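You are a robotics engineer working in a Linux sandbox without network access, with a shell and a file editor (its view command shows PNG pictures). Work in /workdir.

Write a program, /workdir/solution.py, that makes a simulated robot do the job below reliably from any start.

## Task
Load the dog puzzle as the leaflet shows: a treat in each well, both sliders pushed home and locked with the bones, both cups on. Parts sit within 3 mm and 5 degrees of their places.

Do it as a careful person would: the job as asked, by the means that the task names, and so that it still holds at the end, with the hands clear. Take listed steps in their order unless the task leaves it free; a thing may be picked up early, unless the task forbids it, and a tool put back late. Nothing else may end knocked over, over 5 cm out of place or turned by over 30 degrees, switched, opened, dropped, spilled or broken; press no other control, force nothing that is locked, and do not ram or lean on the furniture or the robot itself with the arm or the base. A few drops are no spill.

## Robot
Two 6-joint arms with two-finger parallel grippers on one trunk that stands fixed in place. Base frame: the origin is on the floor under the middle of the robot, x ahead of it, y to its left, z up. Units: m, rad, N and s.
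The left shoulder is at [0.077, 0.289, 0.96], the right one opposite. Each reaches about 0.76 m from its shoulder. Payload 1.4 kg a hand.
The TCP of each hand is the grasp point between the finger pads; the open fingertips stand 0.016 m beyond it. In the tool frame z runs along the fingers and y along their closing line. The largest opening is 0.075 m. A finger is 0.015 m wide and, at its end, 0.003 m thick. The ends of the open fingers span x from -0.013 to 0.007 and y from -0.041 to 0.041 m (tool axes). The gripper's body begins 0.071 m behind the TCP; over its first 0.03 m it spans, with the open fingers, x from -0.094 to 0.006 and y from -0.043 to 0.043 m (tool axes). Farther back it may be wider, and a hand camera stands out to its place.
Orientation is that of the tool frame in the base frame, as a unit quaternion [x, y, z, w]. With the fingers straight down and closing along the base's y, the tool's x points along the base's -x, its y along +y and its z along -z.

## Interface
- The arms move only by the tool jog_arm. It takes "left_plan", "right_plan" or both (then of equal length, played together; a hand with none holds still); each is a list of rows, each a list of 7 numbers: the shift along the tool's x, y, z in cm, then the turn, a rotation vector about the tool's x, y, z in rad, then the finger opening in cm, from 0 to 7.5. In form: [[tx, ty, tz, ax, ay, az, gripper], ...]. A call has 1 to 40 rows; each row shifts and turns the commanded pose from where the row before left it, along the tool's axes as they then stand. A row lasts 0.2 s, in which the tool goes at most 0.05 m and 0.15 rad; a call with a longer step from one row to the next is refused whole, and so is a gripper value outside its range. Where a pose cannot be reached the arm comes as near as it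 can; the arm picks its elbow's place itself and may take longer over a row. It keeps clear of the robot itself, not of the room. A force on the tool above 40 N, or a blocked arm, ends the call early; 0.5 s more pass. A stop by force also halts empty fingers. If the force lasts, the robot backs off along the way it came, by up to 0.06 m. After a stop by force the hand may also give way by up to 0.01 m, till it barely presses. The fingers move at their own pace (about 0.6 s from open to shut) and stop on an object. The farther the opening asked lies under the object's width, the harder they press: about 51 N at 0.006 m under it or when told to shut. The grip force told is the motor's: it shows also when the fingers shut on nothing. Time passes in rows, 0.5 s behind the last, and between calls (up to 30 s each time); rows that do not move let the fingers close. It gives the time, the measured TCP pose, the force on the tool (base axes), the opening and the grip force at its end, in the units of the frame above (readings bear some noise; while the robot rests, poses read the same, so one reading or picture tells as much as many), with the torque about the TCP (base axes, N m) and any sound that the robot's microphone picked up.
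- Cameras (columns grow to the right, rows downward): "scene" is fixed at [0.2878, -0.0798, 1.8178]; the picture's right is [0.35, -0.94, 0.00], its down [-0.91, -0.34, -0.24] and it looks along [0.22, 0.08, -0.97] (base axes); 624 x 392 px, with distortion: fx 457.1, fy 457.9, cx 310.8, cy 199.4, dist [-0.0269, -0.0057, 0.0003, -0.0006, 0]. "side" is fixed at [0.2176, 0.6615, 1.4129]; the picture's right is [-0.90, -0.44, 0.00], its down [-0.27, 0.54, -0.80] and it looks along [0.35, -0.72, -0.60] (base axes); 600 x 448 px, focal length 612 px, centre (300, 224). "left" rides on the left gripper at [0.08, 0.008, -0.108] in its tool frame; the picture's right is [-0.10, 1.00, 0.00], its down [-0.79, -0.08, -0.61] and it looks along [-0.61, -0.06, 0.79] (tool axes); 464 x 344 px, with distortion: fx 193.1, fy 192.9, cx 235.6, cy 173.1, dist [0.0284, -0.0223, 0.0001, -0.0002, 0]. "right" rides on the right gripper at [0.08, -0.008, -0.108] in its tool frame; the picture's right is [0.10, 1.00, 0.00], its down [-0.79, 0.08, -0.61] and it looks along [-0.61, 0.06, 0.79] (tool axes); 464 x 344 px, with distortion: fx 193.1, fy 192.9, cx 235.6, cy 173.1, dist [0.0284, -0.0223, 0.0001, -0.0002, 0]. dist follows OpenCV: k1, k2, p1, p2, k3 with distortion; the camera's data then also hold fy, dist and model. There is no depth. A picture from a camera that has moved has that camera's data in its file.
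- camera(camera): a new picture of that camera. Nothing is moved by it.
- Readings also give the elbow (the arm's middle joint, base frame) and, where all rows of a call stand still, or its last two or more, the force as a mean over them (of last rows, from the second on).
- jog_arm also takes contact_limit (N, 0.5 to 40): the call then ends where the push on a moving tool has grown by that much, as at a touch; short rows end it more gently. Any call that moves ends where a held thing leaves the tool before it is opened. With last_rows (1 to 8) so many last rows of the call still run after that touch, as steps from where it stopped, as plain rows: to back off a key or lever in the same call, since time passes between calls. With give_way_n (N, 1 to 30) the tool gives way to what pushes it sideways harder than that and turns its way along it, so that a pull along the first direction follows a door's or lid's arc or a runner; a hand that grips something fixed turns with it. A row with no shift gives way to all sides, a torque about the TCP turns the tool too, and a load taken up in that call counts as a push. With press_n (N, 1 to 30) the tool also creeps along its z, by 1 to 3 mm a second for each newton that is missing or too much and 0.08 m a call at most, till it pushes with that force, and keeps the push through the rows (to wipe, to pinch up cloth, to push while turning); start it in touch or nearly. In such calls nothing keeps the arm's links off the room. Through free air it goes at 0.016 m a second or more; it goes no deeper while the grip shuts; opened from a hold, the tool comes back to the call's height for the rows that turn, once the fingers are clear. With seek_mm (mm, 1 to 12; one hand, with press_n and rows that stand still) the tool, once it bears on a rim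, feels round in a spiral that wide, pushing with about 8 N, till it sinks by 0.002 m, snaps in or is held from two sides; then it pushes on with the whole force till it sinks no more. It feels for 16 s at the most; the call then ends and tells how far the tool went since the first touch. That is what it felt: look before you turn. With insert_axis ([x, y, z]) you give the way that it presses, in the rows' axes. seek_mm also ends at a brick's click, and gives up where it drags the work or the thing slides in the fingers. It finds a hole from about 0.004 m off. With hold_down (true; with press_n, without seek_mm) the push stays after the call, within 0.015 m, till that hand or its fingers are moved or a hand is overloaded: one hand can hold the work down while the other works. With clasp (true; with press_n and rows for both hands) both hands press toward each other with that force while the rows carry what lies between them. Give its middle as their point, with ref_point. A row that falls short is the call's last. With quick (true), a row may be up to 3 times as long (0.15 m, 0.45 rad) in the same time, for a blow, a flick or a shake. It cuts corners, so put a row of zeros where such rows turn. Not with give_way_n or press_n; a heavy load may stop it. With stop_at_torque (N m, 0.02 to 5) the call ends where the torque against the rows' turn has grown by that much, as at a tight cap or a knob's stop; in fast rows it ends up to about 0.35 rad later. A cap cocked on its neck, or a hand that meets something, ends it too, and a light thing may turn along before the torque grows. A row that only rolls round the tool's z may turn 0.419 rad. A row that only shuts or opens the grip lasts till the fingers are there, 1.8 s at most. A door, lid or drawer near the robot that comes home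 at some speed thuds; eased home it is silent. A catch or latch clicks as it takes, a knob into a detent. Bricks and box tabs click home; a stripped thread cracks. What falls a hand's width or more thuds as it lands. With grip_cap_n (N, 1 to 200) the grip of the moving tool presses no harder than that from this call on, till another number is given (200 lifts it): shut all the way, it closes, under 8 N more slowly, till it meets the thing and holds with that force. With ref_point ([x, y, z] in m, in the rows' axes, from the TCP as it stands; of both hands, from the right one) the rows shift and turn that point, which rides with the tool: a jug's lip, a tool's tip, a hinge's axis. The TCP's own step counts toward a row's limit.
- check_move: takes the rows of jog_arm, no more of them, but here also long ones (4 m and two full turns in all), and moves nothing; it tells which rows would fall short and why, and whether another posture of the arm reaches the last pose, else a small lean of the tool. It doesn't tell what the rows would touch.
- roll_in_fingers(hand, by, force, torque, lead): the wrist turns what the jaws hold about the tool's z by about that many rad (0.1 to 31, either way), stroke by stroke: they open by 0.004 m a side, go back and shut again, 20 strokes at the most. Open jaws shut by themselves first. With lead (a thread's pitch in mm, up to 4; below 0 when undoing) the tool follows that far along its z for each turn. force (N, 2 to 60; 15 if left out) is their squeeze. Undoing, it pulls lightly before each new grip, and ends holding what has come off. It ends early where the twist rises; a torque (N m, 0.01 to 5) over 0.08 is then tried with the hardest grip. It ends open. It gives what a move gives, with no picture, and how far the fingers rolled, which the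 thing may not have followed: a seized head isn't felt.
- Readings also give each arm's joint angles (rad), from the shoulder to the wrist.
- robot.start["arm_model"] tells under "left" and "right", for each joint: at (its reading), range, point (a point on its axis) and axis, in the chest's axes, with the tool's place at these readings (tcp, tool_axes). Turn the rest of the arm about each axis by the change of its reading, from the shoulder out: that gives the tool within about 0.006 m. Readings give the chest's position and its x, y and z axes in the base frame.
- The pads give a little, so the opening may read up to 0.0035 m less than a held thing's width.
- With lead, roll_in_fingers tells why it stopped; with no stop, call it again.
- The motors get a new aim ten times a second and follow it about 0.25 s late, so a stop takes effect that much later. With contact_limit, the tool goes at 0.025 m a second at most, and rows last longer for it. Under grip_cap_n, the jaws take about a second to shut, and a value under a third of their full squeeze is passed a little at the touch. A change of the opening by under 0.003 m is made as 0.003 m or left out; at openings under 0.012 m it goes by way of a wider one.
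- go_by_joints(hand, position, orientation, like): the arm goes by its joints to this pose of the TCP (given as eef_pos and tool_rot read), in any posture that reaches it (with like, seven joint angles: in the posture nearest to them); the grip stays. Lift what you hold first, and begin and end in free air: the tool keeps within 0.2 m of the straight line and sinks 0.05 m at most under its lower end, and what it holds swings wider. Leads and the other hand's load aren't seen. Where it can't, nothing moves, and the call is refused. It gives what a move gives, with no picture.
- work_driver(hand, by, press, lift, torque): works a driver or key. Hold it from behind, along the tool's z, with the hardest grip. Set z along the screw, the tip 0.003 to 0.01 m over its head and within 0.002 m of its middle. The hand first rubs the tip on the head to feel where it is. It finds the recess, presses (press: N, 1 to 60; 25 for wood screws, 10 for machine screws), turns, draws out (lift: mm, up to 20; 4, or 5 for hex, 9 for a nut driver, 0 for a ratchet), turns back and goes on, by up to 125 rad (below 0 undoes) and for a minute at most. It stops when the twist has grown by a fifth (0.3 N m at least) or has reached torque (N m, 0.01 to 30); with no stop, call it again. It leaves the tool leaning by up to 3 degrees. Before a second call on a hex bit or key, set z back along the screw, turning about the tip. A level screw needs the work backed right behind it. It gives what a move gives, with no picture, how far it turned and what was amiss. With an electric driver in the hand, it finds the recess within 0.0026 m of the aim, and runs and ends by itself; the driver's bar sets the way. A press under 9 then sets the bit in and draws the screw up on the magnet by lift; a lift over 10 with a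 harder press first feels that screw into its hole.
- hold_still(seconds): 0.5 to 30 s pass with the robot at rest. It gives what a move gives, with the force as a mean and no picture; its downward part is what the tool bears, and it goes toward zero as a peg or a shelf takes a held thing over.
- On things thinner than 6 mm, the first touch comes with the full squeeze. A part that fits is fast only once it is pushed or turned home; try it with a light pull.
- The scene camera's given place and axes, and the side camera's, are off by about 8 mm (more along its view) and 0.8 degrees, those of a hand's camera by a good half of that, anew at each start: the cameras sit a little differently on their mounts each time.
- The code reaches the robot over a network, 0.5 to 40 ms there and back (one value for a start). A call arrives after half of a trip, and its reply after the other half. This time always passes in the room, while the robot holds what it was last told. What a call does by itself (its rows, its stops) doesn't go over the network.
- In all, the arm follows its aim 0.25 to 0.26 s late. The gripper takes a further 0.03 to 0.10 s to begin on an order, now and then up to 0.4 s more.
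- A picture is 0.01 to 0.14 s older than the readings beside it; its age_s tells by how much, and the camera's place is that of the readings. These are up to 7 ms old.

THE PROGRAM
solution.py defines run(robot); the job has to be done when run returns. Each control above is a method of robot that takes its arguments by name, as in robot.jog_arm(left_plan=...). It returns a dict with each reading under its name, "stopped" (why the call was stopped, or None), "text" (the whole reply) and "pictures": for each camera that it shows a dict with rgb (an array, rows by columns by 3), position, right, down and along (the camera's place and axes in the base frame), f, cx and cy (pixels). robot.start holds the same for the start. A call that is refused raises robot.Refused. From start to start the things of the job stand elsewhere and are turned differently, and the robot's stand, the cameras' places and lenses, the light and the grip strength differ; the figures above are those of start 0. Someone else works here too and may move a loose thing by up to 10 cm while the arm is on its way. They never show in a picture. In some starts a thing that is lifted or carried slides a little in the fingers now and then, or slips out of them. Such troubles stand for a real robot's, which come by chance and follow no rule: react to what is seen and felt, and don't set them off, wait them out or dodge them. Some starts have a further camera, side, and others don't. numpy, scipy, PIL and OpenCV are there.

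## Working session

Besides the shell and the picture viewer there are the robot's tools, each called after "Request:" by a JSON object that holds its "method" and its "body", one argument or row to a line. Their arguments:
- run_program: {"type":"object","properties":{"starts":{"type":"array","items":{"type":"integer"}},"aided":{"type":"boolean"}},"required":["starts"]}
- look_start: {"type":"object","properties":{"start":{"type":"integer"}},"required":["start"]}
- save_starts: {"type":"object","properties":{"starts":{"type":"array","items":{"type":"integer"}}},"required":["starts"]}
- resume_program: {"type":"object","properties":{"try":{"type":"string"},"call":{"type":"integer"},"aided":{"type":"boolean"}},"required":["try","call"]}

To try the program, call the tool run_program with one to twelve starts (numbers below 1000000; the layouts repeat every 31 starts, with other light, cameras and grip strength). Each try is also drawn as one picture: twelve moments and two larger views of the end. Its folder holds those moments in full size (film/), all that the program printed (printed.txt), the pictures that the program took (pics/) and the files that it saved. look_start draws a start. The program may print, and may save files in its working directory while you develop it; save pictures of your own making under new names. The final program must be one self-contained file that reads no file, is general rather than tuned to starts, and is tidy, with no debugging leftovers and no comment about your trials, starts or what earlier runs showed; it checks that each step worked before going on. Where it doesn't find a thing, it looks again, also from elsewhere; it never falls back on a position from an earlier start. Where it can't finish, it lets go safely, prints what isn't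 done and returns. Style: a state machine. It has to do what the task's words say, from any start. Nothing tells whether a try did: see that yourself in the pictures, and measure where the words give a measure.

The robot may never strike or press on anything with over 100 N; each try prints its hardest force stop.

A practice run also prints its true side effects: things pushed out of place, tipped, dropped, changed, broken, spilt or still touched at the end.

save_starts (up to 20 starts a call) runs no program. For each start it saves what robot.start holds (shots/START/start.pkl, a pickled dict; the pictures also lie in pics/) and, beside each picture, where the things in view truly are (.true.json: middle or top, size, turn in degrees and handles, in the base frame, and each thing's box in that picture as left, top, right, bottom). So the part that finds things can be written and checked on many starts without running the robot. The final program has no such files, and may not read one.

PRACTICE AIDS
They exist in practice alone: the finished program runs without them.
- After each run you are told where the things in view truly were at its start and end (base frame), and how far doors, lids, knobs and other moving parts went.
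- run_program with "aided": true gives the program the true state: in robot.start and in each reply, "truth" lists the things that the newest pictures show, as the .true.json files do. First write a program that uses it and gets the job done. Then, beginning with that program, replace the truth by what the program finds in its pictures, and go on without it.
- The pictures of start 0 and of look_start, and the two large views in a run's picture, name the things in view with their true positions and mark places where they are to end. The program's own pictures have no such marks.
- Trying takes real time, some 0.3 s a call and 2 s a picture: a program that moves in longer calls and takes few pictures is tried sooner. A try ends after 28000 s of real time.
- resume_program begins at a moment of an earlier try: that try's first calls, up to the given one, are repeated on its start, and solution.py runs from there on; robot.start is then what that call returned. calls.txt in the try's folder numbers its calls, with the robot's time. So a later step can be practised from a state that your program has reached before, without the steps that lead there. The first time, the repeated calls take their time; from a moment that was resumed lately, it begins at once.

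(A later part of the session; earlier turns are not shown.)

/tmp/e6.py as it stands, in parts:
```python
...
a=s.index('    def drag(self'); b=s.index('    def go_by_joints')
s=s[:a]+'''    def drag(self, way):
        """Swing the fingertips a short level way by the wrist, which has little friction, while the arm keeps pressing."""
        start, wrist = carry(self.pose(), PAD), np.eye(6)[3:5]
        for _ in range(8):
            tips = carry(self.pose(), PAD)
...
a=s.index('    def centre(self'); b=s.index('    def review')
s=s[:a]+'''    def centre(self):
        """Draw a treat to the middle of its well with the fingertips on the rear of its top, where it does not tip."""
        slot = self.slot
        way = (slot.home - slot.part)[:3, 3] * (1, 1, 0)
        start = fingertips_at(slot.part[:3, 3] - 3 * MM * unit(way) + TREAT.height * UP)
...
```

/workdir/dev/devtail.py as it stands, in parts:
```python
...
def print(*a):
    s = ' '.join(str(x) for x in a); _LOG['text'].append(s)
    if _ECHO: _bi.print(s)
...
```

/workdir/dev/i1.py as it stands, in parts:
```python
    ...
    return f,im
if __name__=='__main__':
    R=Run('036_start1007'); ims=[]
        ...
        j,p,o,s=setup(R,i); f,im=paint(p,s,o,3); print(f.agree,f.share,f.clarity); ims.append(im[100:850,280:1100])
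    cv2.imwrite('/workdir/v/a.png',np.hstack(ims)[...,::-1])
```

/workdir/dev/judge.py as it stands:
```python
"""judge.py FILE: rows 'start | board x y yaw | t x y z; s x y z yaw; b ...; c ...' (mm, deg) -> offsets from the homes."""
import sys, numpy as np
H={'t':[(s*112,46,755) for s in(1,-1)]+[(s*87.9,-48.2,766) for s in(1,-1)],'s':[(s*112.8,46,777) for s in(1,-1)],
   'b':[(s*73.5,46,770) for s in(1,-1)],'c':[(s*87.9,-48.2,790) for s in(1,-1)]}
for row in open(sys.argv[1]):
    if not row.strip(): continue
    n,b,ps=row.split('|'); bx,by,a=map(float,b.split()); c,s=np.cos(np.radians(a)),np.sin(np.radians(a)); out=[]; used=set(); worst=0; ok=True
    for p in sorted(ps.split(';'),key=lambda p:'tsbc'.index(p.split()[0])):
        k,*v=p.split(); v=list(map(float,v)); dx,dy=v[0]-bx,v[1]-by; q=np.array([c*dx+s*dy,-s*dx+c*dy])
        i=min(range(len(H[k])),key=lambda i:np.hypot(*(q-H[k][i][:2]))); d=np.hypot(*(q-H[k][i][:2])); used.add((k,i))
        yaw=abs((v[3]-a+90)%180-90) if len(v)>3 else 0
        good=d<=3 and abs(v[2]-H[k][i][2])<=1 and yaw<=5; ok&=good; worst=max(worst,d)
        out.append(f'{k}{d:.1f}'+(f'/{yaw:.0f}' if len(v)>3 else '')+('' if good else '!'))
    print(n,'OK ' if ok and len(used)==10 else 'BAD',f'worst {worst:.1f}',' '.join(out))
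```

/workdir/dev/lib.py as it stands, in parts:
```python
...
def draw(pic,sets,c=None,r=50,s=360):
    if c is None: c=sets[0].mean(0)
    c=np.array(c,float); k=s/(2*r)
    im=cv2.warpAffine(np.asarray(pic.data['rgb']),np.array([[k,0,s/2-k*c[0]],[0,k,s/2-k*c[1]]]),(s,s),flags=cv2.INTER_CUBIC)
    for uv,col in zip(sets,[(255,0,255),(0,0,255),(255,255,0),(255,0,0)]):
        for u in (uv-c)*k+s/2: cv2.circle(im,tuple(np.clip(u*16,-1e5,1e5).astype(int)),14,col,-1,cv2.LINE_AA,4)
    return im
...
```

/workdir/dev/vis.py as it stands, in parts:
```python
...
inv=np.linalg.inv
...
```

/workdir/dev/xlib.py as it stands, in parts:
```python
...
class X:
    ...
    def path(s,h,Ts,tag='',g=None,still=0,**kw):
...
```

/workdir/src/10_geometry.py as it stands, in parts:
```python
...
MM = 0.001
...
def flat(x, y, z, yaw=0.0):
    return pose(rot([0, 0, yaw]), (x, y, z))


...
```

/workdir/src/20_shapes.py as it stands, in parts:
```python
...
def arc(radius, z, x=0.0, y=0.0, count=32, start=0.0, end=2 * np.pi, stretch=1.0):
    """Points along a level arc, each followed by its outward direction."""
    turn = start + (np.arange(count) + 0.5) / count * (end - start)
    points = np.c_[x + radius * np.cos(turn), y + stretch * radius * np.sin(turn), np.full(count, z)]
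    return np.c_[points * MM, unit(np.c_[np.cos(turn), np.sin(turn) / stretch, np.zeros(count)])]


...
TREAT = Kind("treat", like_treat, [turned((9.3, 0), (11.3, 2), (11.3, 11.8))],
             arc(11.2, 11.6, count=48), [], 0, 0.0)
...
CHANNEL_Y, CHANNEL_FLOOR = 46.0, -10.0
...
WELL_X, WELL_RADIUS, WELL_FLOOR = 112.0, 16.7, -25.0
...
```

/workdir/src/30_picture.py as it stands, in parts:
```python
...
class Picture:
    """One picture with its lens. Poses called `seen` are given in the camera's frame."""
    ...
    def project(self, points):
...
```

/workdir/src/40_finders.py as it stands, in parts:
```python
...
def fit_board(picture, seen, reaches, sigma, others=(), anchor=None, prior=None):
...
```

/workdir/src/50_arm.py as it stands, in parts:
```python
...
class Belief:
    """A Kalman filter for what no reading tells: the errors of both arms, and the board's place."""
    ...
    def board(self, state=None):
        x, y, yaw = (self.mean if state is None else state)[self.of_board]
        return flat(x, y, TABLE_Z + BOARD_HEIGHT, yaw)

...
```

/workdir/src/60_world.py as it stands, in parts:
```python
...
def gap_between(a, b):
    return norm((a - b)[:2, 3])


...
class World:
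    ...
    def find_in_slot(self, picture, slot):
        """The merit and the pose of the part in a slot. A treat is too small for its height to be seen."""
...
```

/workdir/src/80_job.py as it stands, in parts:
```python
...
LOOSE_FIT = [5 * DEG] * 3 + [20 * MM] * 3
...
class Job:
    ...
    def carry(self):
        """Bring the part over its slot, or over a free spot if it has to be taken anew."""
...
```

View /workdir/v/ends.png

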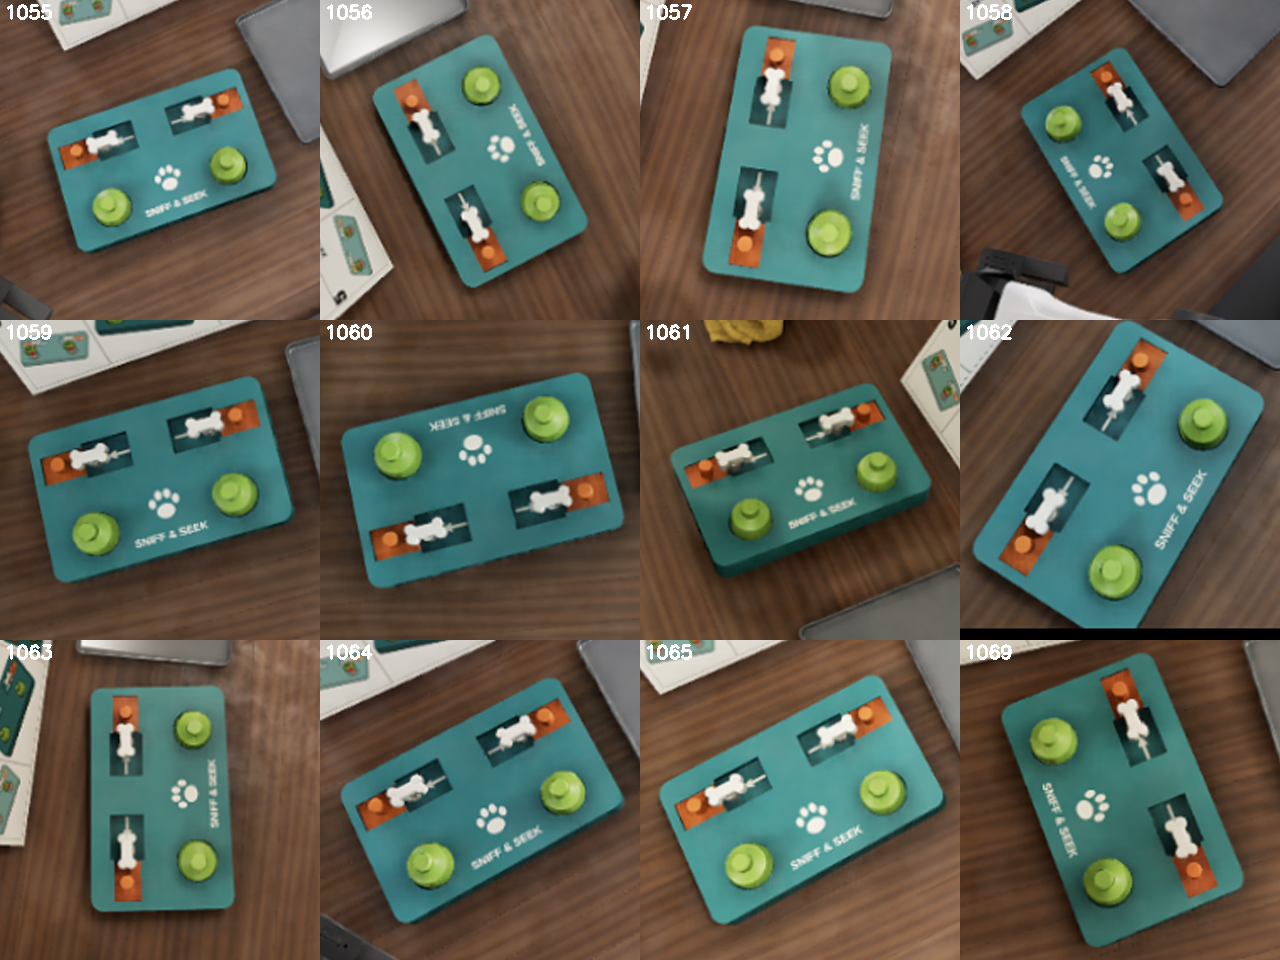

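```bash
cd /workdir; ls shots | tr '\n' ' '; python3 - <<'E'
import json,glob
f=glob.glob('/workdir/shots/7/**/*scene.true.json',recursive=True)[0]
d=json.load(open(f)); d=d if isinstance(d,list) else d.get('things',d)
print([t for t in d if 'board' in t['name']])
E
cd dev; cat > i3.py <<'E'
from lib import *
import json
def load(f):
    d=json.load(open(f[:-3]+'json')); d['rgb']=cv2.imread(f)[...,::-1].copy(); return Picture(d)
def measure(run,board,which,upto=400):
    fs=sorted(glob.glob(f'/workdir/runs/{run}/pics/*.png'),key=lambda f:int(os.path.basename(f).split('_')[0])); out=[]
    for f in fs:
        n=int(os.path.basename(f).split('_')[0])
        if 'scene' in f or 'side' in f or n<50 or n>upto: continue
        p=load(f); seen=inv(p.camera)@board
        fit=max(fit_board(p,seen,(18,14,10,7,5,3,2,2),LOOSE_FIT),fit_board(p,seen,(30,24,18,14,10,7,5,3,2,2),LOOSE_FIT),key=lambda f:f.agree)
        if fit.agree<130 or fit.clarity<.5: continue
        p.camera=board@inv(fit.seen); p.board=board; w=World(Belief()); w.belief.board=lambda *a:board
        sl=w.slots[which]; sl.part=sl.home
        m,part=w.find_in_slot(p,sl); e=inv(board@sl.home)@p.camera
        if m>.25 and gap_between(part,sl.home)<8*MM:
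            print(n,f'board {fit.agree} m{m:.2f} off {(part-sl.home)[:2,3]*1000} = {gap_between(part,sl.home)*1000:.1f} eye {e[:3,3]*1000}'); out.append((n,p,part,sl))
    return out
if __name__=='__main__':
    B=flat(.481,.191,.774,0); out=measure('039_start1061',B,1); ims=[]
    for n,p,part,sl in out[:5]:
        T=inv(p.camera)@B; im=draw(p,[p.project(carry(T@part,TREAT.face[:,:3])),p.project(carry(T,arc(WELL_RADIUS,CHANNEL_FLOOR,WELL_X,CHANNEL_Y,32)[:,:3]))],None,30,300); cv2.putText(im,str(n),(3,14),0,.5,(255,255,255)); ims.append((255*(im/255)**.6).astype(np.uint8))
    cv2.imwrite('/workdir/v/a.png',np.hstack(ims)[...,::-1])
E
python3 i3.py
```

```text
0 1 10 11 12 13 14 15 16 17 18 19 2 20 21 22 23 24 25 26 27 28 29 3 30 4 5 6 7 8 9 [{'name': 'dog puzzle board', 'centre': [0.481, 0.191, 0.757], 'size': [0.296, 0.188, 0.034], 'yaw': 0.0, 'tilt': 0, 'foot_top_z': [0.74, 0.774], 'box': [217, 92, 359, 223]}]
186 board 541 m0.54 off [ 0.95 -1.61] = 1.9 eye [ 19.06  10.86 186.87]
221 board 520 m0.70 off [ 0.81 -1.79] = 2.0 eye [-202.3    76.11  184.76]
224 board 458 m0.48 off [ 0.7  -1.64] = 1.8 eye [-197.08   66.12  170.6 ]
229 board 446 m0.57 off [ 0.74 -1.89] = 2.0 eye [-202.33   75.09  145.78]
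233 board 560 m0.77 off [ 0.78 -1.66] = 1.8 eye [-202.02   79.17  195.91]
235 board 468 m0.57 off [ 0.97 -2.52] = 2.7 eye [-238.78    8.59  163.65]
244 board 523 m0.50 off [ 0.6  -1.09] = 1.2 eye [-311.07    9.14  196.  ]
258 board 258 m0.35 off [ 0.44 -4.28] = 4.3 eye [-161.81  -73.11  133.34]
266 board 234 m0.58 off [ 0.65 -2.56] = 2.6 eye [-155.67  -73.22   97.72]
270 board 312 m0.51 off [ 0.36 -2.95] = 3.0 eye [-152.84  -46.3   183.32]
```

View /workdir/v/a.png

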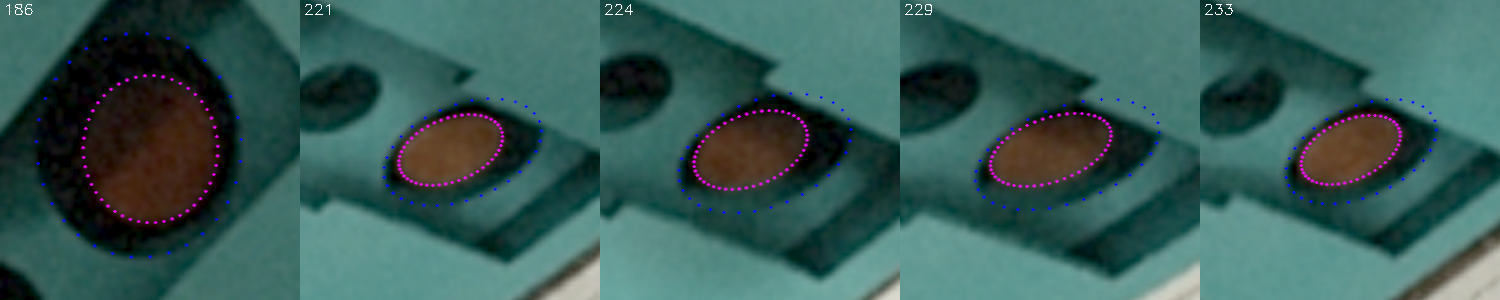

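```bash
cd /workdir; cmp solution.py bak/solution_039.py && echo same
```

```text
same
```

Request:
{"method": "run_program", "body": {
  "starts": [1066,1067,1068,1070,1071,1072,1073,1074,1075,1076,1077,1078]
}}

```text
start 1066: the program ran to its end; ended at 1019 s after 519 calls; force stops 0; side effects: none; picture: runs/040_start1066/film.png
truly, at the start (base frame, m): dog puzzle board middle [0.49, 0.185, 0.757], turned -90.0 degrees; liver treat middle [0.431, -0.052, 0.75], turned -90.0 degrees; liver treat middle [0.431, -0.104, 0.75], turned -90.0 degrees; liver treat middle [0.431, -0.156, 0.75], turned -90.0 degrees; liver treat middle [0.405, -0.224, 0.75], turned 44.0 degrees; puzzle slider middle [0.48, -0.036, 0.757], turned 95.0 degrees; puzzle cup middle [0.562, -0.067, 0.766], turned -2.0 degrees; locking bone middle [0.521, -0.131, 0.765], turned -130.0 degrees; puzzle slider middle [0.499, -0.198, 0.757], turned -90.0 degrees; puzzle cup middle [0.647, -0.153, 0.762], turned -37.0 degrees; locking bone middle [0.583, -0.195, 0.765], turned 96.0 degrees; puzzle parts tray middle [0.505, -0.13, 0.746], turned -90.0 degrees
truly, at the end (base frame, m): dog puzzle board middle [0.49, 0.185, 0.757], turned -90.0 degrees; liver treat middle [0.537, 0.298, 0.755], turned -70.0 degrees; liver treat middle [0.441, 0.273, 0.766], turned -43.0 degrees; liver treat middle [0.442, 0.097, 0.766], turned -51.0 degrees; liver treat middle [0.536, 0.073, 0.755], turned 114.0 degrees; puzzle slider middle [0.537, 0.072, 0.777], turned 90.0 degrees; puzzle cup middle [0.443, 0.098, 0.79], turned 28.0 degrees; locking bone middle [0.535, 0.258, 0.77], turned -90.0 degrees; puzzle slider middle [0.537, 0.298, 0.777], turned 90.0 degrees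; puzzle cup middle [0.443, 0.272, 0.79], turned 94.0 degrees; locking bone middle [0.537, 0.111, 0.77], turned 90.0 degrees; small yellow t-shirt middle [0.562, 0.541, 0.774], its own corners (two of the hem, then the upper outer ends) [[0.562, 0.472, 0.742], [0.562, 0.529, 0.741], [0.656, 0.57, 0.741], [0.48, 0.482, 0.745]], the middle of its top edge [0.567, 0.632, 0.741], 21% lying open; puzzle parts tray middle [0.505, -0.13, 0.746], turned -90.0 degrees
The puzzle is loaded.

start 1067: the program ran to its end; ended at 810 s after 418 calls; force stops 0; side effects: none; picture: runs/040_start1067/film.png
truly, at the start (base frame, m): dog puzzle board middle [0.48, 0.185, 0.757], turned -82.0 degrees; liver treat middle [0.413, -0.047, 0.75], turned 179.0 degrees; liver treat middle [0.431, -0.104, 0.75], turned -90.0 degrees; liver treat middle [0.431, -0.156, 0.75], turned -90.0 degrees; liver treat middle [0.416, -0.21, 0.75], turned -62.0 degrees; puzzle slider middle [0.499, -0.062, 0.757], turned -90.0 degrees; puzzle cup middle [0.571, -0.07, 0.766], turned -90.0 degrees; locking bone middle [0.487, -0.13, 0.765], turned -90.0 degrees; puzzle slider middle [0.499, -0.198, 0.757], turned -90.0 degrees; puzzle cup middle [0.571, -0.19, 0.766], turned -90.0 degrees; locking bone middle [0.671, -0.185, 0.761], turned 23.0 degrees; puzzle parts tray middle [0.505, -0.13, 0.746], turned -90.0 degrees
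truly, at the end (base frame, m): dog puzzle board middle [0.48, 0.185, 0.757], turned -82.0 degrees; liver treat middle [0.42, 0.266, 0.766], turned 177.0 degrees; liver treat middle [0.508, 0.302, 0.755], turned -42.0 degrees; liver treat middle [0.446, 0.091, 0.766], turned -62.0 degrees; liver treat middle [0.543, 0.082, 0.755], turned 13.0 degrees; puzzle slider middle [0.542, 0.08, 0.777], turned -82.0 degrees; puzzle cup middle [0.571, -0.07, 0.766], turned -90.0 degrees; locking bone middle [0.516, 0.265, 0.77], turned -81.0 degrees; puzzle slider middle [0.51, 0.304, 0.777], turned 98.0 degrees; puzzle cup middle [0.571, -0.19, 0.766], turned -90.0 degrees; locking bone middle [0.32, -0.004, 0.757], turned 51.0 degrees; small yellow t-shirt middle [0.562, 0.541, 0.774], its own corners (two of the hem, then the upper outer ends) [[0.562, 0.472, 0.742], [0.562, 0.529, 0.741], [0.656, 0.57, 0.741], [0.48, 0.482, 0.745]], the middle of its top edge [0.567, 0.632, 0.741], 21% lying open; puzzle parts tray middle [0.505, -0.13, 0.746], turned -90.0 degrees
set_down ended early: something is under the hand
set_down ended early: something is under the hand
set_down ended early: something is under the hand
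set_down ended early: something is under the hand
set_down ended early: something is under the hand
set_down ended early: something is under the hand
set_down ended early: something is under the hand
set_down ended early: something is under the hand
set_down ended early: something is under the hand
set_down ended early: something is under the hand
set_down ended early: something is under the hand
set_down ended early: something is under the hand
set_down ended early: something is under the hand
set_down ended early: something is under the hand
set_down ended early: something is under the hand
set_down ended early: something is under the hand
set_down ended early: something is under the hand
set_down ended early: something is under the hand
set_down ended early: something is under the hand
Not done: right bone, left cup, right cup

start 1068: the program ran to its end; ended at 1021 s after 488 calls; force stops 0; side effects: none; picture: runs/040_start1068/film.png
truly, at the start (base frame, m): dog puzzle board middle [0.54, 0.135, 0.757], turned -90.0 degrees; liver treat middle [0.456, -0.115, 0.75], turned 76.0 degrees; liver treat middle [0.481, -0.154, 0.75], turned -90.0 degrees; liver treat middle [0.481, -0.206, 0.75], turned -90.0 degrees; liver treat middle [0.398, -0.185, 0.746], turned -49.0 degrees; puzzle slider middle [0.549, -0.112, 0.757], turned -90.0 degrees; puzzle cup middle [0.621, -0.12, 0.766], turned -90.0 degrees; locking bone middle [0.537, -0.18, 0.765], turned -90.0 degrees; puzzle slider middle [0.549, -0.248, 0.757], turned -90.0 degrees; puzzle cup middle [0.621, -0.24, 0.766], turned -90.0 degrees; locking bone middle [0.726, -0.245, 0.761], turned 75.0 degrees; puzzle parts tray middle [0.555, -0.18, 0.746], turned -90.0 degrees
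truly, at the end (base frame, m): dog puzzle board middle [0.54, 0.135, 0.757], turned -90.0 degrees; liver treat middle [0.588, 0.022, 0.755], turned 55.0 degrees; liver treat middle [0.492, 0.047, 0.766], turned -70.0 degrees; liver treat middle [0.492, 0.223, 0.766], turned -40.0 degrees; liver treat middle [0.586, 0.247, 0.755], turned 0.0 degrees; puzzle slider middle [0.586, 0.022, 0.777], turned -90.0 degrees; puzzle cup middle [0.493, 0.224, 0.79], turned -72.0 degrees; locking bone middle [0.586, 0.208, 0.77], turned 90.0 degrees; puzzle slider middle [0.587, 0.248, 0.777], turned 90.0 degrees; puzzle cup middle [0.493, 0.046, 0.79], turned -50.0 degrees; locking bone middle [0.586, 0.062, 0.77], turned -90.0 degrees; small yellow t-shirt middle [0.612, 0.491, 0.774], its own corners (two of the hem, then the upper outer ends) [[0.612, 0.422, 0.742], [0.612, 0.479, 0.741], [0.706, 0.52, 0.741], [0.53, 0.432, 0.745]], the middle of its top edge [0.617, 0.582, 0.741], 21% lying open; puzzle parts tray middle [0.555, -0.18, 0.746], turned -90.0 degrees
insert ended early: the slot is not under the cup
The puzzle is loaded.

start 1070: the program ran to its end; ended at 831 s after 416 calls; force stops 0; side effects: none; picture: runs/040_start1070/film.png
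truly, at the start (base frame, m): dog puzzle board middle [0.49, 0.235, 0.757], turned -90.0 degrees; liver treat middle [0.414, -0.017, 0.75], turned -1.0 degrees; liver treat middle [0.431, -0.054, 0.75], turned -90.0 degrees; liver treat middle [0.405, -0.107, 0.75], turned -88.0 degrees; liver treat middle [0.309, -0.166, 0.746], turned 124.0 degrees; puzzle slider middle [0.474, 0.012, 0.757], turned -151.0 degrees; puzzle cup middle [0.571, -0.02, 0.766], turned -90.0 degrees; locking bone middle [0.492, -0.067, 0.765], turned 38.0 degrees; puzzle slider middle [0.499, -0.148, 0.757], turned -90.0 degrees; puzzle cup middle [0.577, -0.119, 0.766], turned -35.0 degrees; locking bone middle [0.678, -0.136, 0.761], turned 40.0 degrees; puzzle parts tray middle [0.505, -0.08, 0.746], turned -90.0 degrees
truly, at the end (base frame, m): dog puzzle board middle [0.49, 0.235, 0.757], turned -90.0 degrees; liver treat middle [0.442, 0.147, 0.766], turned 3.0 degrees; liver treat middle [0.442, 0.323, 0.766], turned -69.0 degrees; liver treat middle [0.537, 0.123, 0.755], turned -107.0 degrees; puzzle slider middle [0.537, 0.348, 0.777], turned -90.0 degrees; puzzle cup middle [0.442, 0.323, 0.79], turned -60.0 degrees; locking bone middle [0.536, 0.162, 0.77], turned 91.0 degrees; puzzle slider middle [0.537, 0.122, 0.777], turned 90.0 degrees; puzzle cup middle [0.442, 0.148, 0.79], turned 28.0 degrees; locking bone middle [0.535, 0.309, 0.77], turned 91.0 degrees; small yellow t-shirt middle [0.562, 0.591, 0.774], its own corners (two of the hem, then the upper outer ends) [[0.562, 0.522, 0.742], [0.562, 0.579, 0.741], [0.656, 0.62, 0.741], [0.48, 0.532, 0.745]], the middle of its top edge [0.567, 0.682, 0.741], 21% lying open
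The puzzle is loaded.

start 1071: the program ran to its end; ended at 850 s after 438 calls; force stops 0; side effects: none; picture: runs/040_start1071/film.png
truly, at the start (base frame, m): dog puzzle board middle [0.474, 0.285, 0.757], turned 123.0 degrees; liver treat middle [0.423, 0.033, 0.75], turned -89.0 degrees; liver treat middle [0.431, -0.004, 0.75], turned -90.0 degrees; liver treat middle [0.448, -0.047, 0.75], turned 9.0 degrees; liver treat middle [0.325, -0.065, 0.746], turned -132.0 degrees; puzzle slider middle [0.499, 0.047, 0.757], turned 82.0 degrees; puzzle cup middle [0.571, 0.03, 0.766], turned -90.0 degrees; locking bone middle [0.487, -0.03, 0.765], turned -90.0 degrees; puzzle slider middle [0.499, -0.098, 0.757], turned -90.0 degrees; puzzle cup middle [0.579, -0.115, 0.766], turned -117.0 degrees; locking bone middle [0.67, -0.059, 0.761], turned -120.0 degrees; puzzle parts tray middle [0.505, -0.03, 0.746], turned -90.0 degrees
truly, at the end (base frame, m): dog puzzle board middle [0.474, 0.285, 0.757], turned 123.0 degrees; liver treat middle [0.465, 0.384, 0.766], turned -16.0 degrees; liver treat middle [0.495, 0.167, 0.755], turned -48.0 degrees; liver treat middle [0.562, 0.238, 0.766], turned -10.0 degrees; puzzle slider middle [0.375, 0.356, 0.777], turned 123.0 degrees; puzzle cup middle [0.468, 0.385, 0.79], turned -48.0 degrees; locking bone middle [0.395, 0.322, 0.77], turned -57.0 degrees; puzzle slider middle [0.496, 0.165, 0.777], turned -57.0 degrees; puzzle cup middle [0.562, 0.238, 0.79], turned -64.0 degrees; locking bone middle [0.475, 0.199, 0.77], turned -57.0 degrees; small yellow t-shirt middle [0.562, 0.641, 0.774], its own corners (two of the hem, then the upper outer ends) [[0.562, 0.572, 0.742],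 [0.562, 0.629, 0.741], [0.656, 0.67, 0.741], [0.48, 0.582, 0.745]], the middle of its top edge [0.567, 0.732, 0.741], 21% lying open
The puzzle is loaded.

start 1072: the program ran to its end; ended at 859 s after 461 calls; force stops 0; side effects: none; picture: runs/040_start1072/film.png
truly, at the start (base frame, m): dog puzzle board middle [0.484, 0.289, 0.757], turned -96.0 degrees; liver treat middle [0.406, 0.039, 0.75], turned -84.0 degrees; liver treat middle [0.431, -0.004, 0.75], turned -90.0 degrees; liver treat middle [0.413, -0.065, 0.75], turned 154.0 degrees; liver treat middle [0.336, -0.083, 0.746], turned -164.0 degrees; puzzle slider middle [0.499, 0.038, 0.757], turned -90.0 degrees; puzzle cup middle [0.669, -0.093, 0.762], turned -123.0 degrees; locking bone middle [0.487, -0.03, 0.765], turned -90.0 degrees; puzzle slider middle [0.499, -0.098, 0.757], turned -90.0 degrees; puzzle cup middle [0.571, -0.09, 0.766], turned -90.0 degrees; locking bone middle [0.635, 0.008, 0.761], turned -44.0 degrees; puzzle parts tray middle [0.505, -0.03, 0.746], turned -90.0 degrees
truly, at the end (base frame, m): dog puzzle board middle [0.484, 0.289, 0.757], turned -96.0 degrees; liver treat middle [0.541, 0.396, 0.755], turned -80.0 degrees; liver treat middle [0.518, 0.172, 0.755], turned -86.0 degrees; liver treat middle [0.446, 0.382, 0.766], turned 167.0 degrees; liver treat middle [0.429, 0.206, 0.766], turned 170.0 degrees; puzzle slider middle [0.518, 0.172, 0.777], turned -96.0 degrees; puzzle cup middle [0.427, 0.207, 0.79], turned -59.0 degrees; locking bone middle [0.538, 0.357, 0.77], turned -95.0 degrees; puzzle slider middle [0.542, 0.397, 0.777], turned 84.0 degrees; puzzle cup middle [0.446, 0.382, 0.79], turned 5.0 degrees;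 locking bone middle [0.523, 0.211, 0.77], turned -96.0 degrees; small yellow t-shirt middle [0.562, 0.641, 0.774], its own corners (two of the hem, then the upper outer ends) [[0.562, 0.572, 0.742], [0.562, 0.629, 0.741], [0.656, 0.67, 0.741], [0.48, 0.582, 0.745]], the middle of its top edge [0.567, 0.732, 0.741], 21% lying open
The puzzle is loaded.

start 1073: the program ran to its end; ended at 967 s after 442 calls; force stops 0; side effects: none; picture: runs/040_start1073/film.png
truly, at the start (base frame, m): dog puzzle board middle [0.49, 0.185, 0.757], turned -90.0 degrees; liver treat middle [0.431, -0.052, 0.75], turned -90.0 degrees; liver treat middle [0.431, -0.104, 0.75], turned -90.0 degrees; liver treat middle [0.524, -0.134, 0.75], turned -6.0 degrees; liver treat middle [0.34, -0.178, 0.746], turned -174.0 degrees; puzzle slider middle [0.499, -0.062, 0.757], turned -90.0 degrees; puzzle cup middle [0.583, -0.061, 0.766], turned -10.0 degrees; locking bone middle [0.487, -0.13, 0.765], turned -90.0 degrees; puzzle slider middle [0.499, -0.198, 0.757], turned -90.0 degrees; puzzle cup middle [0.571, -0.19, 0.766], turned -90.0 degrees; locking bone middle [0.67, -0.195, 0.761], turned 52.0 degrees; puzzle parts tray middle [0.505, -0.13, 0.746], turned -90.0 degrees
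truly, at the end (base frame, m): dog puzzle board middle [0.49, 0.185, 0.757], turned -90.0 degrees; liver treat middle [0.537, 0.298, 0.755], turned -50.0 degrees; liver treat middle [0.441, 0.273, 0.766], turned -20.0 degrees; liver treat middle [0.444, 0.097, 0.766], turned 84.0 degrees; liver treat middle [0.537, 0.073, 0.755], turned -133.0 degrees; puzzle slider middle [0.538, 0.073, 0.777], turned -90.0 degrees; puzzle cup middle [0.443, 0.273, 0.79], turned 40.0 degrees; locking bone middle [0.536, 0.26, 0.77], turned 91.0 degrees; puzzle slider middle [0.536, 0.299, 0.777], turned 90.0 degrees; puzzle cup middle [0.443, 0.098, 0.79], turned -50.0 degrees; locking bone middle [0.537, 0.112, 0.77], turned -89.0 degrees; small yellow t-shirt middle [0.562, 0.541, 0.774], its own corners (two of the hem, then the upper outer ends) [[0.562, 0.472, 0.742], [0.562, 0.529, 0.741], [0.656, 0.57, 0.741], [0.48, 0.482, 0.745]], the middle of its top edge [0.567, 0.632, 0.741], 21% lying open; puzzle parts tray middle [0.505, -0.13, 0.746], turned -90.0 degrees
grasp ended early: the treat is not between the fingers
The puzzle is loaded.

start 1074: the program ran to its end; ended at 1180 s after 572 calls; force stops 0; side effects: none; picture: runs/040_start1074/film.png
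truly, at the start (base frame, m): dog puzzle board middle [0.484, 0.184, 0.757], turned -77.0 degrees; liver treat middle [0.481, -0.052, 0.75], turned -90.0 degrees; liver treat middle [0.481, -0.104, 0.75], turned -90.0 degrees; liver treat middle [0.481, -0.156, 0.75], turned -90.0 degrees; liver treat middle [0.484, -0.235, 0.75], turned 175.0 degrees; puzzle slider middle [0.55, -0.041, 0.757], turned -120.0 degrees; puzzle cup middle [0.621, -0.07, 0.766], turned -90.0 degrees; locking bone middle [0.537, -0.13, 0.765], turned -90.0 degrees; puzzle slider middle [0.549, -0.198, 0.757], turned -90.0 degrees; puzzle cup middle [0.724, -0.202, 0.762], turned 94.0 degrees; locking bone middle [0.61, -0.13, 0.765], turned -90.0 degrees; puzzle parts tray middle [0.555, -0.13, 0.746], turned -90.0 degrees
truly, at the end (base frame, m): dog puzzle board middle [0.562, 0.244, 0.757], turned -77.0 degrees; liver treat middle [0.495, 0.319, 0.766], turned -47.0 degrees; liver treat middle [0.535, 0.147, 0.766], turned -58.0 degrees; liver treat middle [0.583, 0.364, 0.755], turned -8.0 degrees; liver treat middle [0.633, 0.144, 0.755], turned -1.0 degrees; puzzle slider middle [0.583, 0.364, 0.777], turned -77.0 degrees; puzzle cup middle [0.496, 0.318, 0.79], turned -17.0 degrees; locking bone middle [0.591, 0.325, 0.77], turned 103.0 degrees; puzzle slider middle [0.631, 0.143, 0.777], turned 103.0 degrees; puzzle cup middle [0.535, 0.148, 0.79], turned 154.0 degrees; locking bone middle [0.623, 0.182, 0.77], turned 103.0 degrees; small yellow t-shirt middle [0.612, 0.541, 0.774], its own corners (two of the hem, then the upper outer ends) [[0.612, 0.472, 0.742], [0.612, 0.529, 0.741], [0.706, 0.57, 0.741], [0.53, 0.482, 0.745]], the middle of its top edge [0.617, 0.632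, 0.741], 21% lying open; puzzle parts tray middle [0.555, -0.13, 0.746], turned -90.0 degrees
The puzzle is loaded.

start 1075: the program ran to its end; ended at 776 s after 385 calls; force stops 0; side effects: none; picture: runs/040_start1075/film.png
truly, at the start (base frame, m): dog puzzle board middle [0.45, 0.235, 0.757], turned -107.0 degrees; liver treat middle [0.41, -0.006, 0.75], turned 48.0 degrees; liver treat middle [0.431, -0.054, 0.75], turned -90.0 degrees; liver treat middle [0.431, -0.106, 0.75], turned -90.0 degrees; liver treat middle [0.339, -0.121, 0.746], turned -157.0 degrees; puzzle slider middle [0.489, 0.005, 0.757], turned 151.0 degrees; puzzle cup middle [0.585, -0.012, 0.766], turned 13.0 degrees; locking bone middle [0.487, -0.08, 0.765], turned -90.0 degrees; puzzle slider middle [0.499, -0.148, 0.757], turned -90.0 degrees; puzzle cup middle [0.569, -0.121, 0.766], turned -179.0 degrees; locking bone middle [0.667, -0.109, 0.761], turned -64.0 degrees; puzzle parts tray middle [0.505, -0.08, 0.746], turned -90.0 degrees
truly, at the end (base frame, m): dog puzzle board middle [0.45, 0.235, 0.757], turned -107.0 degrees; liver treat middle [0.461, 0.114, 0.755], turned 21.0 degrees; liver treat middle [0.527, 0.328, 0.755], turned -57.0 degrees; liver treat middle [0.431, 0.333, 0.766], turned -38.0 degrees; liver treat middle [0.378, 0.166, 0.766], turned 136.0 degrees; puzzle slider middle [0.528, 0.329, 0.777], turned -107.0 degrees; puzzle cup middle [0.431, 0.332, 0.79], turned 46.0 degrees; locking bone middle [0.472, 0.151, 0.77], turned 73.0 degrees; puzzle slider middle [0.461, 0.113, 0.777], turned 73.0 degrees; puzzle cup middle [0.379, 0.166, 0.79], turned -115.0 degrees; locking bone middle [0.516, 0.292, 0.77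], turned 73.0 degrees; small yellow t-shirt middle [0.562, 0.591, 0.774], its own corners (two of the hem, then the upper outer ends) [[0.562, 0.522, 0.742], [0.562, 0.579, 0.741], [0.656, 0.62, 0.741], [0.48, 0.532, 0.745]], the middle of its top edge [0.567, 0.682, 0.741], 21% lying open
The puzzle is loaded.

start 1076: the program ran to its end; ended at 861 s after 430 calls; force stops 0; side effects: none; picture: runs/040_start1076/film.png
truly, at the start (base frame, m): dog puzzle board middle [0.385, 0.187, 0.757], turned 154.0 degrees; liver treat middle [0.431, -0.052, 0.75], turned -90.0 degrees; liver treat middle [0.449, -0.12, 0.75], turned 89.0 degrees; liver treat middle [0.409, -0.118, 0.75], turned 15.0 degrees; liver treat middle [0.372, -0.245, 0.746], turned -172.0 degrees; puzzle slider middle [0.499, -0.062, 0.757], turned -90.0 degrees; puzzle cup middle [0.571, -0.07, 0.766], turned -90.0 degrees; locking bone middle [0.487, -0.13, 0.765], turned -90.0 degrees; puzzle slider middle [0.499, -0.198, 0.757], turned -90.0 degrees; puzzle cup middle [0.588, -0.2, 0.766], turned -116.0 degrees; locking bone middle [0.663, -0.11, 0.761], turned 71.0 degrees; puzzle parts tray middle [0.505, -0.13, 0.746], turned -90.0 degrees
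truly, at the end (base frame, m): dog puzzle board middle [0.385, 0.187, 0.757], turned 154.0 degrees; liver treat middle [0.328, 0.27, 0.766], turned -57.0 degrees; liver treat middle [0.465, 0.095, 0.755], turned 133.0 degrees; liver treat middle [0.264, 0.195, 0.755], turned 18.0 degrees; liver treat middle [0.485, 0.192, 0.766], turned -99.0 degrees; puzzle slider middle [0.264, 0.197, 0.777], turned -26.0 degrees; puzzle cup middle [0.485, 0.192, 0.79], turned -27.0 degrees; locking bone middle [0.431, 0.114, 0.77], turned -26.0 degrees; puzzle slider middle [0.466, 0.096, 0.777], turned -26.0 degrees; puzzle cup middle [0.327, 0.271, 0.79], turned -43.0 degrees; locking bone middle [0.299, 0.179, 0.77], turned 154.0 degrees; small yellow t-shirt middle [0.562, 0.541, 0.774], its own corners (two of the hem, then the upper outer ends) [[0.562, 0.472, 0.742], [0.562, 0.529, 0.741], [0.656, 0.57, 0.741], [0.48, 0.482, 0.745]], the middle of its top edge [0.567, 0.632, 0.741], 21% lying open; puzzle parts tray middle [0.505, -0.13, 0.746], turned -90.0 degrees
The puzzle is loaded.

start 1077: the program ran to its end; ended at 1007 s after 499 calls; force stops 0; side effects: none; picture: runs/040_start1077/film.png
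truly, at the start (base frame, m): dog puzzle board middle [0.49, 0.135, 0.757], turned -90.0 degrees; liver treat middle [0.431, -0.102, 0.75], turned -90.0 degrees; liver treat middle [0.405, -0.162, 0.75], turned 19.0 degrees; liver treat middle [0.407, -0.215, 0.75], turned -124.0 degrees; liver treat middle [0.374, -0.273, 0.746], turned -114.0 degrees; puzzle slider middle [0.492, -0.101, 0.757], turned -102.0 degrees; puzzle cup middle [0.588, -0.126, 0.766], turned -61.0 degrees; locking bone middle [0.487, -0.18, 0.765], turned -90.0 degrees; puzzle slider middle [0.499, -0.248, 0.757], turned -90.0 degrees; puzzle cup middle [0.585, -0.211, 0.766], turned 104.0 degrees; locking bone middle [0.667, -0.246, 0.761], turned -44.0 degrees; puzzle parts tray middle [0.505, -0.18, 0.746], turned -90.0 degrees
truly, at the end (base frame, m): dog puzzle board middle [0.49, 0.135, 0.757], turned -90.0 degrees; liver treat middle [0.442, 0.222, 0.766], turned -39.0 degrees; liver treat middle [0.537, 0.247, 0.755], turned 100.0 degrees; liver treat middle [0.442, 0.048, 0.766], turned -84.0 degrees; liver treat middle [0.536, 0.022, 0.755], turned -83.0 degrees; puzzle slider middle [0.537, 0.022, 0.777], turned -90.0 degrees; puzzle cup middle [0.443, 0.222, 0.79], turned -12.0 degrees; locking bone middle [0.536, 0.208, 0.77], turned 90.0 degrees; puzzle slider middle [0.537, 0.248, 0.777], turned 90.0 degrees; puzzle cup middle [0.443, 0.048, 0.79], turned 134.0 degrees; locking bone middle [0.536, 0.062, 0.77], turned 90.0 degrees; small yellow t-shirt middle [0.562, 0.491, 0.774], its own corners (two of the hem, then the upper outer ends) [[0.562, 0.422, 0.742], [0.562, 0.479, 0.741], [0.656, 0.52, 0.741], [0.48, 0.432, 0.745]], the middle of its top edge [0.567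, 0.582, 0.741], 21% lying open; puzzle parts tray middle [0.505, -0.18, 0.746], turned -90.0 degrees
insert ended early: the place is out of reach
The puzzle is loaded.

start 1078: the program ran to its end; ended at 863 s after 436 calls; force stops 0; side effects: none; picture: runs/040_start1078/film.png
truly, at the start (base frame, m): dog puzzle board middle [0.47, 0.179, 0.757], turned 165.0 degrees; liver treat middle [0.441, -0.04, 0.75], turned -138.0 degrees; liver treat middle [0.431, -0.104, 0.75], turned -90.0 degrees; liver treat middle [0.424, -0.165, 0.75], turned 142.0 degrees; liver treat middle [0.374, -0.007, 0.746], turned 45.0 degrees; puzzle slider middle [0.499, -0.062, 0.757], turned -90.0 degrees; puzzle cup middle [0.571, -0.07, 0.766], turned -90.0 degrees; locking bone middle [0.487, -0.13, 0.765], turned -90.0 degrees; puzzle slider middle [0.499, -0.198, 0.757], turned -90.0 degrees; puzzle cup middle [0.572, -0.171, 0.766], turned -59.0 degrees; locking bone middle [0.677, -0.149, 0.761], turned 12.0 degrees; puzzle parts tray middle [0.505, -0.13, 0.746], turned -90.0 degrees
truly, at the end (base frame, m): dog puzzle board middle [0.47, 0.179, 0.757], turned 165.0 degrees; liver treat middle [0.568, 0.202, 0.766], turned -113.0 degrees; liver treat middle [0.349, 0.164, 0.755], turned -127.0 degrees; liver treat middle [0.567, 0.104, 0.755], turned 118.0 degrees; liver treat middle [0.397, 0.248, 0.766], turned 49.0 degrees; puzzle slider middle [0.567, 0.106, 0.777], turned -15.0 degrees; puzzle cup middle [0.568, 0.201, 0.79], turned -30.0 degrees; locking bone middle [0.387, 0.154, 0.77], turned -15.0 degrees; puzzle slider middle [0.349, 0.163, 0.777], turned -15.0 degrees; puzzle cup middle [0.397, 0.247, 0.79], turned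 6.0 degrees; locking bone middle [0.529, 0.115, 0.77], turned 165.0 degrees; small yellow t-shirt middle [0.562, 0.541, 0.774], its own corners (two of the hem, then the upper outer ends) [[0.562, 0.472, 0.742], [0.562, 0.529, 0.741], [0.656, 0.57, 0.741], [0.48, 0.482, 0.745]], the middle of its top edge [0.567, 0.632, 0.741], 21% lying open; puzzle parts tray middle [0.505, -0.13, 0.746], turned -90.0 degrees
The puzzle is loaded.
```

```bash
cd /workdir; cat > dev/end040.txt <<'E'
1066|490 185 -90|t 537 298 755;t 441 273 766;t 442 97 766;t 536 73 755;s 537 72 777 90;c 443 98 790;b 535 258 770 -90;s 537 298 777 90;c 443 272 790;b 537 111 770 90
1067|480 185 -82|t 420 266 766;t 508 302 755;t 446 91 766;t 543 82 755;s 542 80 777 -82;c 571 -70 766;b 516 265 770 -81;s 510 304 777 98;c 571 -190 766;b 320 -4 757 51
1068|540 135 -90|t 588 22 755;t 492 47 766;t 492 223 766;t 586 247 755;s 586 22 777 -90;c 493 224 790;b 586 208 770 90;s 587 248 777 90;c 493 46 790;b 586 62 770 -90
1070|490 235 -90|t 442 147 766;t 442 323 766;t 537 123 755;s 537 348 777 -90;c 442 323 790;b 536 162 770 91;s 537 122 777 90;c 442 148 790;b 535 309 770 91
1071|474 285 123|t 465 384 766;t 495 167 755;t 562 238 766;s 375 356 777 123;c 468 385 790;b 395 322 770 -57;s 496 165 777 -57;c 562 238 790;b 475 199 770 -57
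1072|484 289 -96|t 541 396 755;t 518 172 755;t 446 382 766;t 429 206 766;s 518 172 777 -96;c 427 207 790;b 538 357 770 -95;s 542 397 777 84;c 446 382 790;b 523 211 770 -96
1073|490 185 -90|t 537 298 755;t 441 273 766;t 444 97 766;t 537 73 755;s 538 73 777 -90;c 443 273 790;b 536 260 770 91;s 536 299 777 90;c 443 98 790;b 537 112 770 -89
1074|562 244 -77|t 495 319 766;t 535 147 766;t 583 364 755;t 633 144 755;s 583 364 777 -77;c 496 318 790;b 591 325 770 103;s 631 143 777 103;c 535 148 790;b 623 182 770 103
1075|450 235 -107|t 461 114 755;t 527 328 755;t 431 333 766;t 378 166 766;s 528 329 777 -107;c 431 332 790;b 472 151 770 73;s 461 113 777 73;c 379 166 790;b 516 292 770 73
1076|385 187 154|t 328 270 766;t 465 95 755;t 264 195 755;t 485 192 766;s 264 197 777 -26;c 485 192 790;b 431 114 770 -26;s 466 96 777 -26;c 327 271 790;b 299 179 770 154
1077|490 135 -90|t 442 222 766;t 537 247 755;t 442 48 766;t 536 22 755;s 537 22 777 -90;c 443 222 790;b 536 208 770 90;s 537 248 777 90;c 443 48 790;b 536 62 770 90
1078|470 179 165|t 568 202 766;t 349 164 755;t 567 104 755;t 397 248 766;s 567 106 777 -15;c 568 201 790;b 387 154 770 -15;s 349 163 777 -15;c 397 247 790;b 529 115 770 165
E
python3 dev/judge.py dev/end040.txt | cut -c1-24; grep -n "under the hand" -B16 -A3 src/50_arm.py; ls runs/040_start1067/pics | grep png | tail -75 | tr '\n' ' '
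```

```text
1066 OK  worst 1.5 t1.4 
1067 BAD worst 308.4 t0.
1068 OK  worst 2.2 t2.2 
1070 BAD worst 1.1 t0.2 
1071 BAD worst 1.8 t1.8 
1072 OK  worst 2.2 t0.6 
1073 OK  worst 2.2 t1.4 
1074 OK  worst 1.9 t0.3 
1075 OK  worst 1.8 t0.5 
1076 OK  worst 2.1 t1.4 
1077 OK  worst 1.5 t0.9 
1078 OK  worst 1.9 t1.0 
245-        corners = [self.pose(), *goals]
246-        self.follow([joints for ends in zip(corners, corners[1:]) for joints in self.line(*ends)], pace, free)
247-
248-    def miss(self, goal):
249-        """What the fingertips lack to be at a goal."""
250-        return carry(goal, PAD) - carry(self.pose(), PAD)
251-
252-    def is_at(self, goal, tolerance):
253-        return norm(self.miss(goal) * (1, 1, 0.6)) < tolerance and apart(goal, self.pose())[1] < 1.2 * DEG
254-
255-    def lower(self, *goals):
256-        """Come down through free air. The arm is so soft that what it lands on shows only in how high it stays."""
257-        if not self.reaches(goals[-1], 0.02):
258-            raise Trouble("the place is out of reach")
259-        self.move(*goals)
260-        if self.miss(goals[-1])[2] < -6 * MM:
261:            raise Trouble("something is under the hand")
262-
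263-    def settle(self, goal, tolerance):
264-        """Get to a pose close by. Friction spoils short moves, so each try comes down on it afresh."""
221_right.png 229_left.png 233_left.png 235_left.png 239_left.png 243_left.png 245_left.png 250_left.png 254_left.png 256_left.png 265_left.png 267_left.png 271_left.png 273_left.png 277_left.png 280_left.png 282_left.png 288_left.png 292_left.png 294_left.png 303_left.png 307_right.png 310_right.png 314_right.png 316_right.png 324_left.png 328_left.png 332_left.png 335_left.png 337_left.png 342_left.png 346_left.png 349_right.png 352_right.png 355_right.png 359_right.png 361_right.png 364_right.png 366_right.png 369_right.png 371_right.png 375_right.png 377_right.png 380_right.png 382_right.png 385_right.png 387_right.png 390_right.png 392_right.png 395_right.png 398_right.png 401_right.png 403_right.png 406_right.png 408_right.png 411_right.png 413_right.png 416_right.png 418_right.png 422_right.png 424_right.png 427_right.png 429_right.png 432_right.png 434_right.png 437_right.png 439_right.png 442_right.png 444_right.png 448_right.png 450_right.png 453_right.png 455_right.png 458_right.png 460_right.png 
```

```bash
cd /workdir; python3 - <<'E'
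import cv2,numpy as np,json
fs=['349_right','352_right','355_right','359_right','361_right','364_right','366_right','460_right']
ims=[]
for f in fs:
    d=json.load(open(f'runs/040_start1067/pics/{f}.json')); print(f,d['position'],d['along'])
    im=cv2.imread(f'runs/040_start1067/pics/{f}.png')[40:300,70:400].copy(); cv2.putText(im,f,(3,14),0,.5,(255,255,255)); ims.append(im)
cv2.imwrite('v/a.png',np.vstack([np.hstack(ims[:4]),np.hstack(ims[4:])]))
E
sed -n 195,246p src/50_arm.py; sed -n 263,275p src/50_arm.py
```

```text
349_right [0.5285, -0.2412, 0.8758] [0.8809, 0.3921, -0.2649]
352_right [0.5311, -0.2507, 0.8324] [0.8615, 0.4326, -0.2659]
355_right [0.5366, -0.2459, 0.8304] [0.8597, 0.435, -0.2677]
359_right [0.535, -0.246, 0.8969] [0.8575, 0.4352, -0.2745]
361_right [0.2279, -0.1126, 0.8954] [0.5742, 0.7751, -0.2636]
364_right [0.2316, -0.1096, 0.8931] [0.5798, 0.7802, -0.2346]
366_right [0.2281, -0.1132, 0.8952] [0.5723, 0.7756, -0.2665]
460_right [0.2282, -0.1145, 0.8946] [0.573, 0.7732, -0.2716]

    def take(self, reply):
        self.reply, before = reply, self.joints
        self.joints = self.joints_read()
        step = self.joints - before
        self.belief.fade(self.index[WANDER], np.exp(-norm(step) / 0.3 - 0.05), ERROR_SIGMA[WANDER])
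        self.slack = np.clip(self.slack - step / ERROR_MEAN[PLAY], -1, 1)

    def jog(self, rows, **options):
        """Play rows of (turn, shift) with the present opening. Tells why they ended early, if they did."""
        plan = [[*map(float, np.r_[100 * row[3:], row[:3]]), round(100 * self.opening, 2)] for row in rows]
        self.take(self.robot.jog_arm(**{f"{self.side}_plan": plan}, **options))
        early = self.reply["stopped"] or next((key for key in self.reply if "out of reach" in key), None)
        if early:
            self.aim, self.aim_known = self.joints + self.lag.of(0), False
        return early

    def play(self, aims, pace):
        """Lead the motors through a list of aims for the joints."""
        frames = forward(eased(np.array([self.aim, *aims]), min(pace, self.top_pace)))
        rows = [to_twist(step) for step in inv(frames[:-1]) @ frames[1:]]
        self.aim = aims[-1]
        for first in range(0, len(rows), 40):
            early = self.jog(rows[first:first + 40])
            if early:
                self.top_pace = max(self.top_pace * (0.6 if "blocked" in early else 1), 0.012)
                raise Trouble(early)

    def follow(self, path, pace=0.04, free=True):
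        """Move through a list of joints, leading each joint by its lag and its play."""
        aims, last, lead, heading = [], self.joints, self.aim - self.joints, np.zeros(6)
        for joints in path:
            moves = np.abs(joints - last) > 0.0008
            heading, last = np.where(moves, np.sign(joints - last), heading), np.where(moves, joints, last)
            backlash = np.abs(self.errors()[PLAY]) * (heading + self.slack)
            lead = np.where(moves, self.lag.of(heading) + backlash, lead)
            aims.append(np.clip(last + lead, JOINT_LOW + 0.003, JOINT_HIGH - 0.003))
        self.play(aims, pace)
        if len(path) > 2:
            self.slack = np.where(heading != 0, -heading, self.slack)
        if free and self.aim_known:
            self.lag.learn(self.joints, heading, self.aim - self.joints)

    def line(self, start, end):
        distance, angle = apart(start, end)
        count = int(max(distance / 0.012, angle / 0.1)) + 1
        return [self.joints_for(between(start, end, (k + 1) / count)) for k in range(count)]

    def move(self, *goals, pace=0.015, free=True):
        """Go through poses in straight lines."""
        corners = [self.pose(), *goals]
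        self.follow([joints for ends in zip(corners, corners[1:]) for joints in self.line(*ends)], pace, free)
    def settle(self, goal, tolerance):
        """Get to a pose close by. Friction spoils short moves, so each try comes down on it afresh."""
        aim = goal
        for _ in range(4):
            self.lower(raised(aim, 10 * MM), aim)
            if self.is_at(goal, tolerance):
                break
            aim = shift(np.clip(0.5 * self.miss(goal), -1 * MM, 1 * MM)) @ aim

    def drag(self, way):
        """Swing the fingertips a short level way by the wrist, which has little friction, while the arm keeps pressing."""
        start, wrist = carry(self.pose(), PAD), np.eye(6)[3:5]
        for _ in range(8):
```

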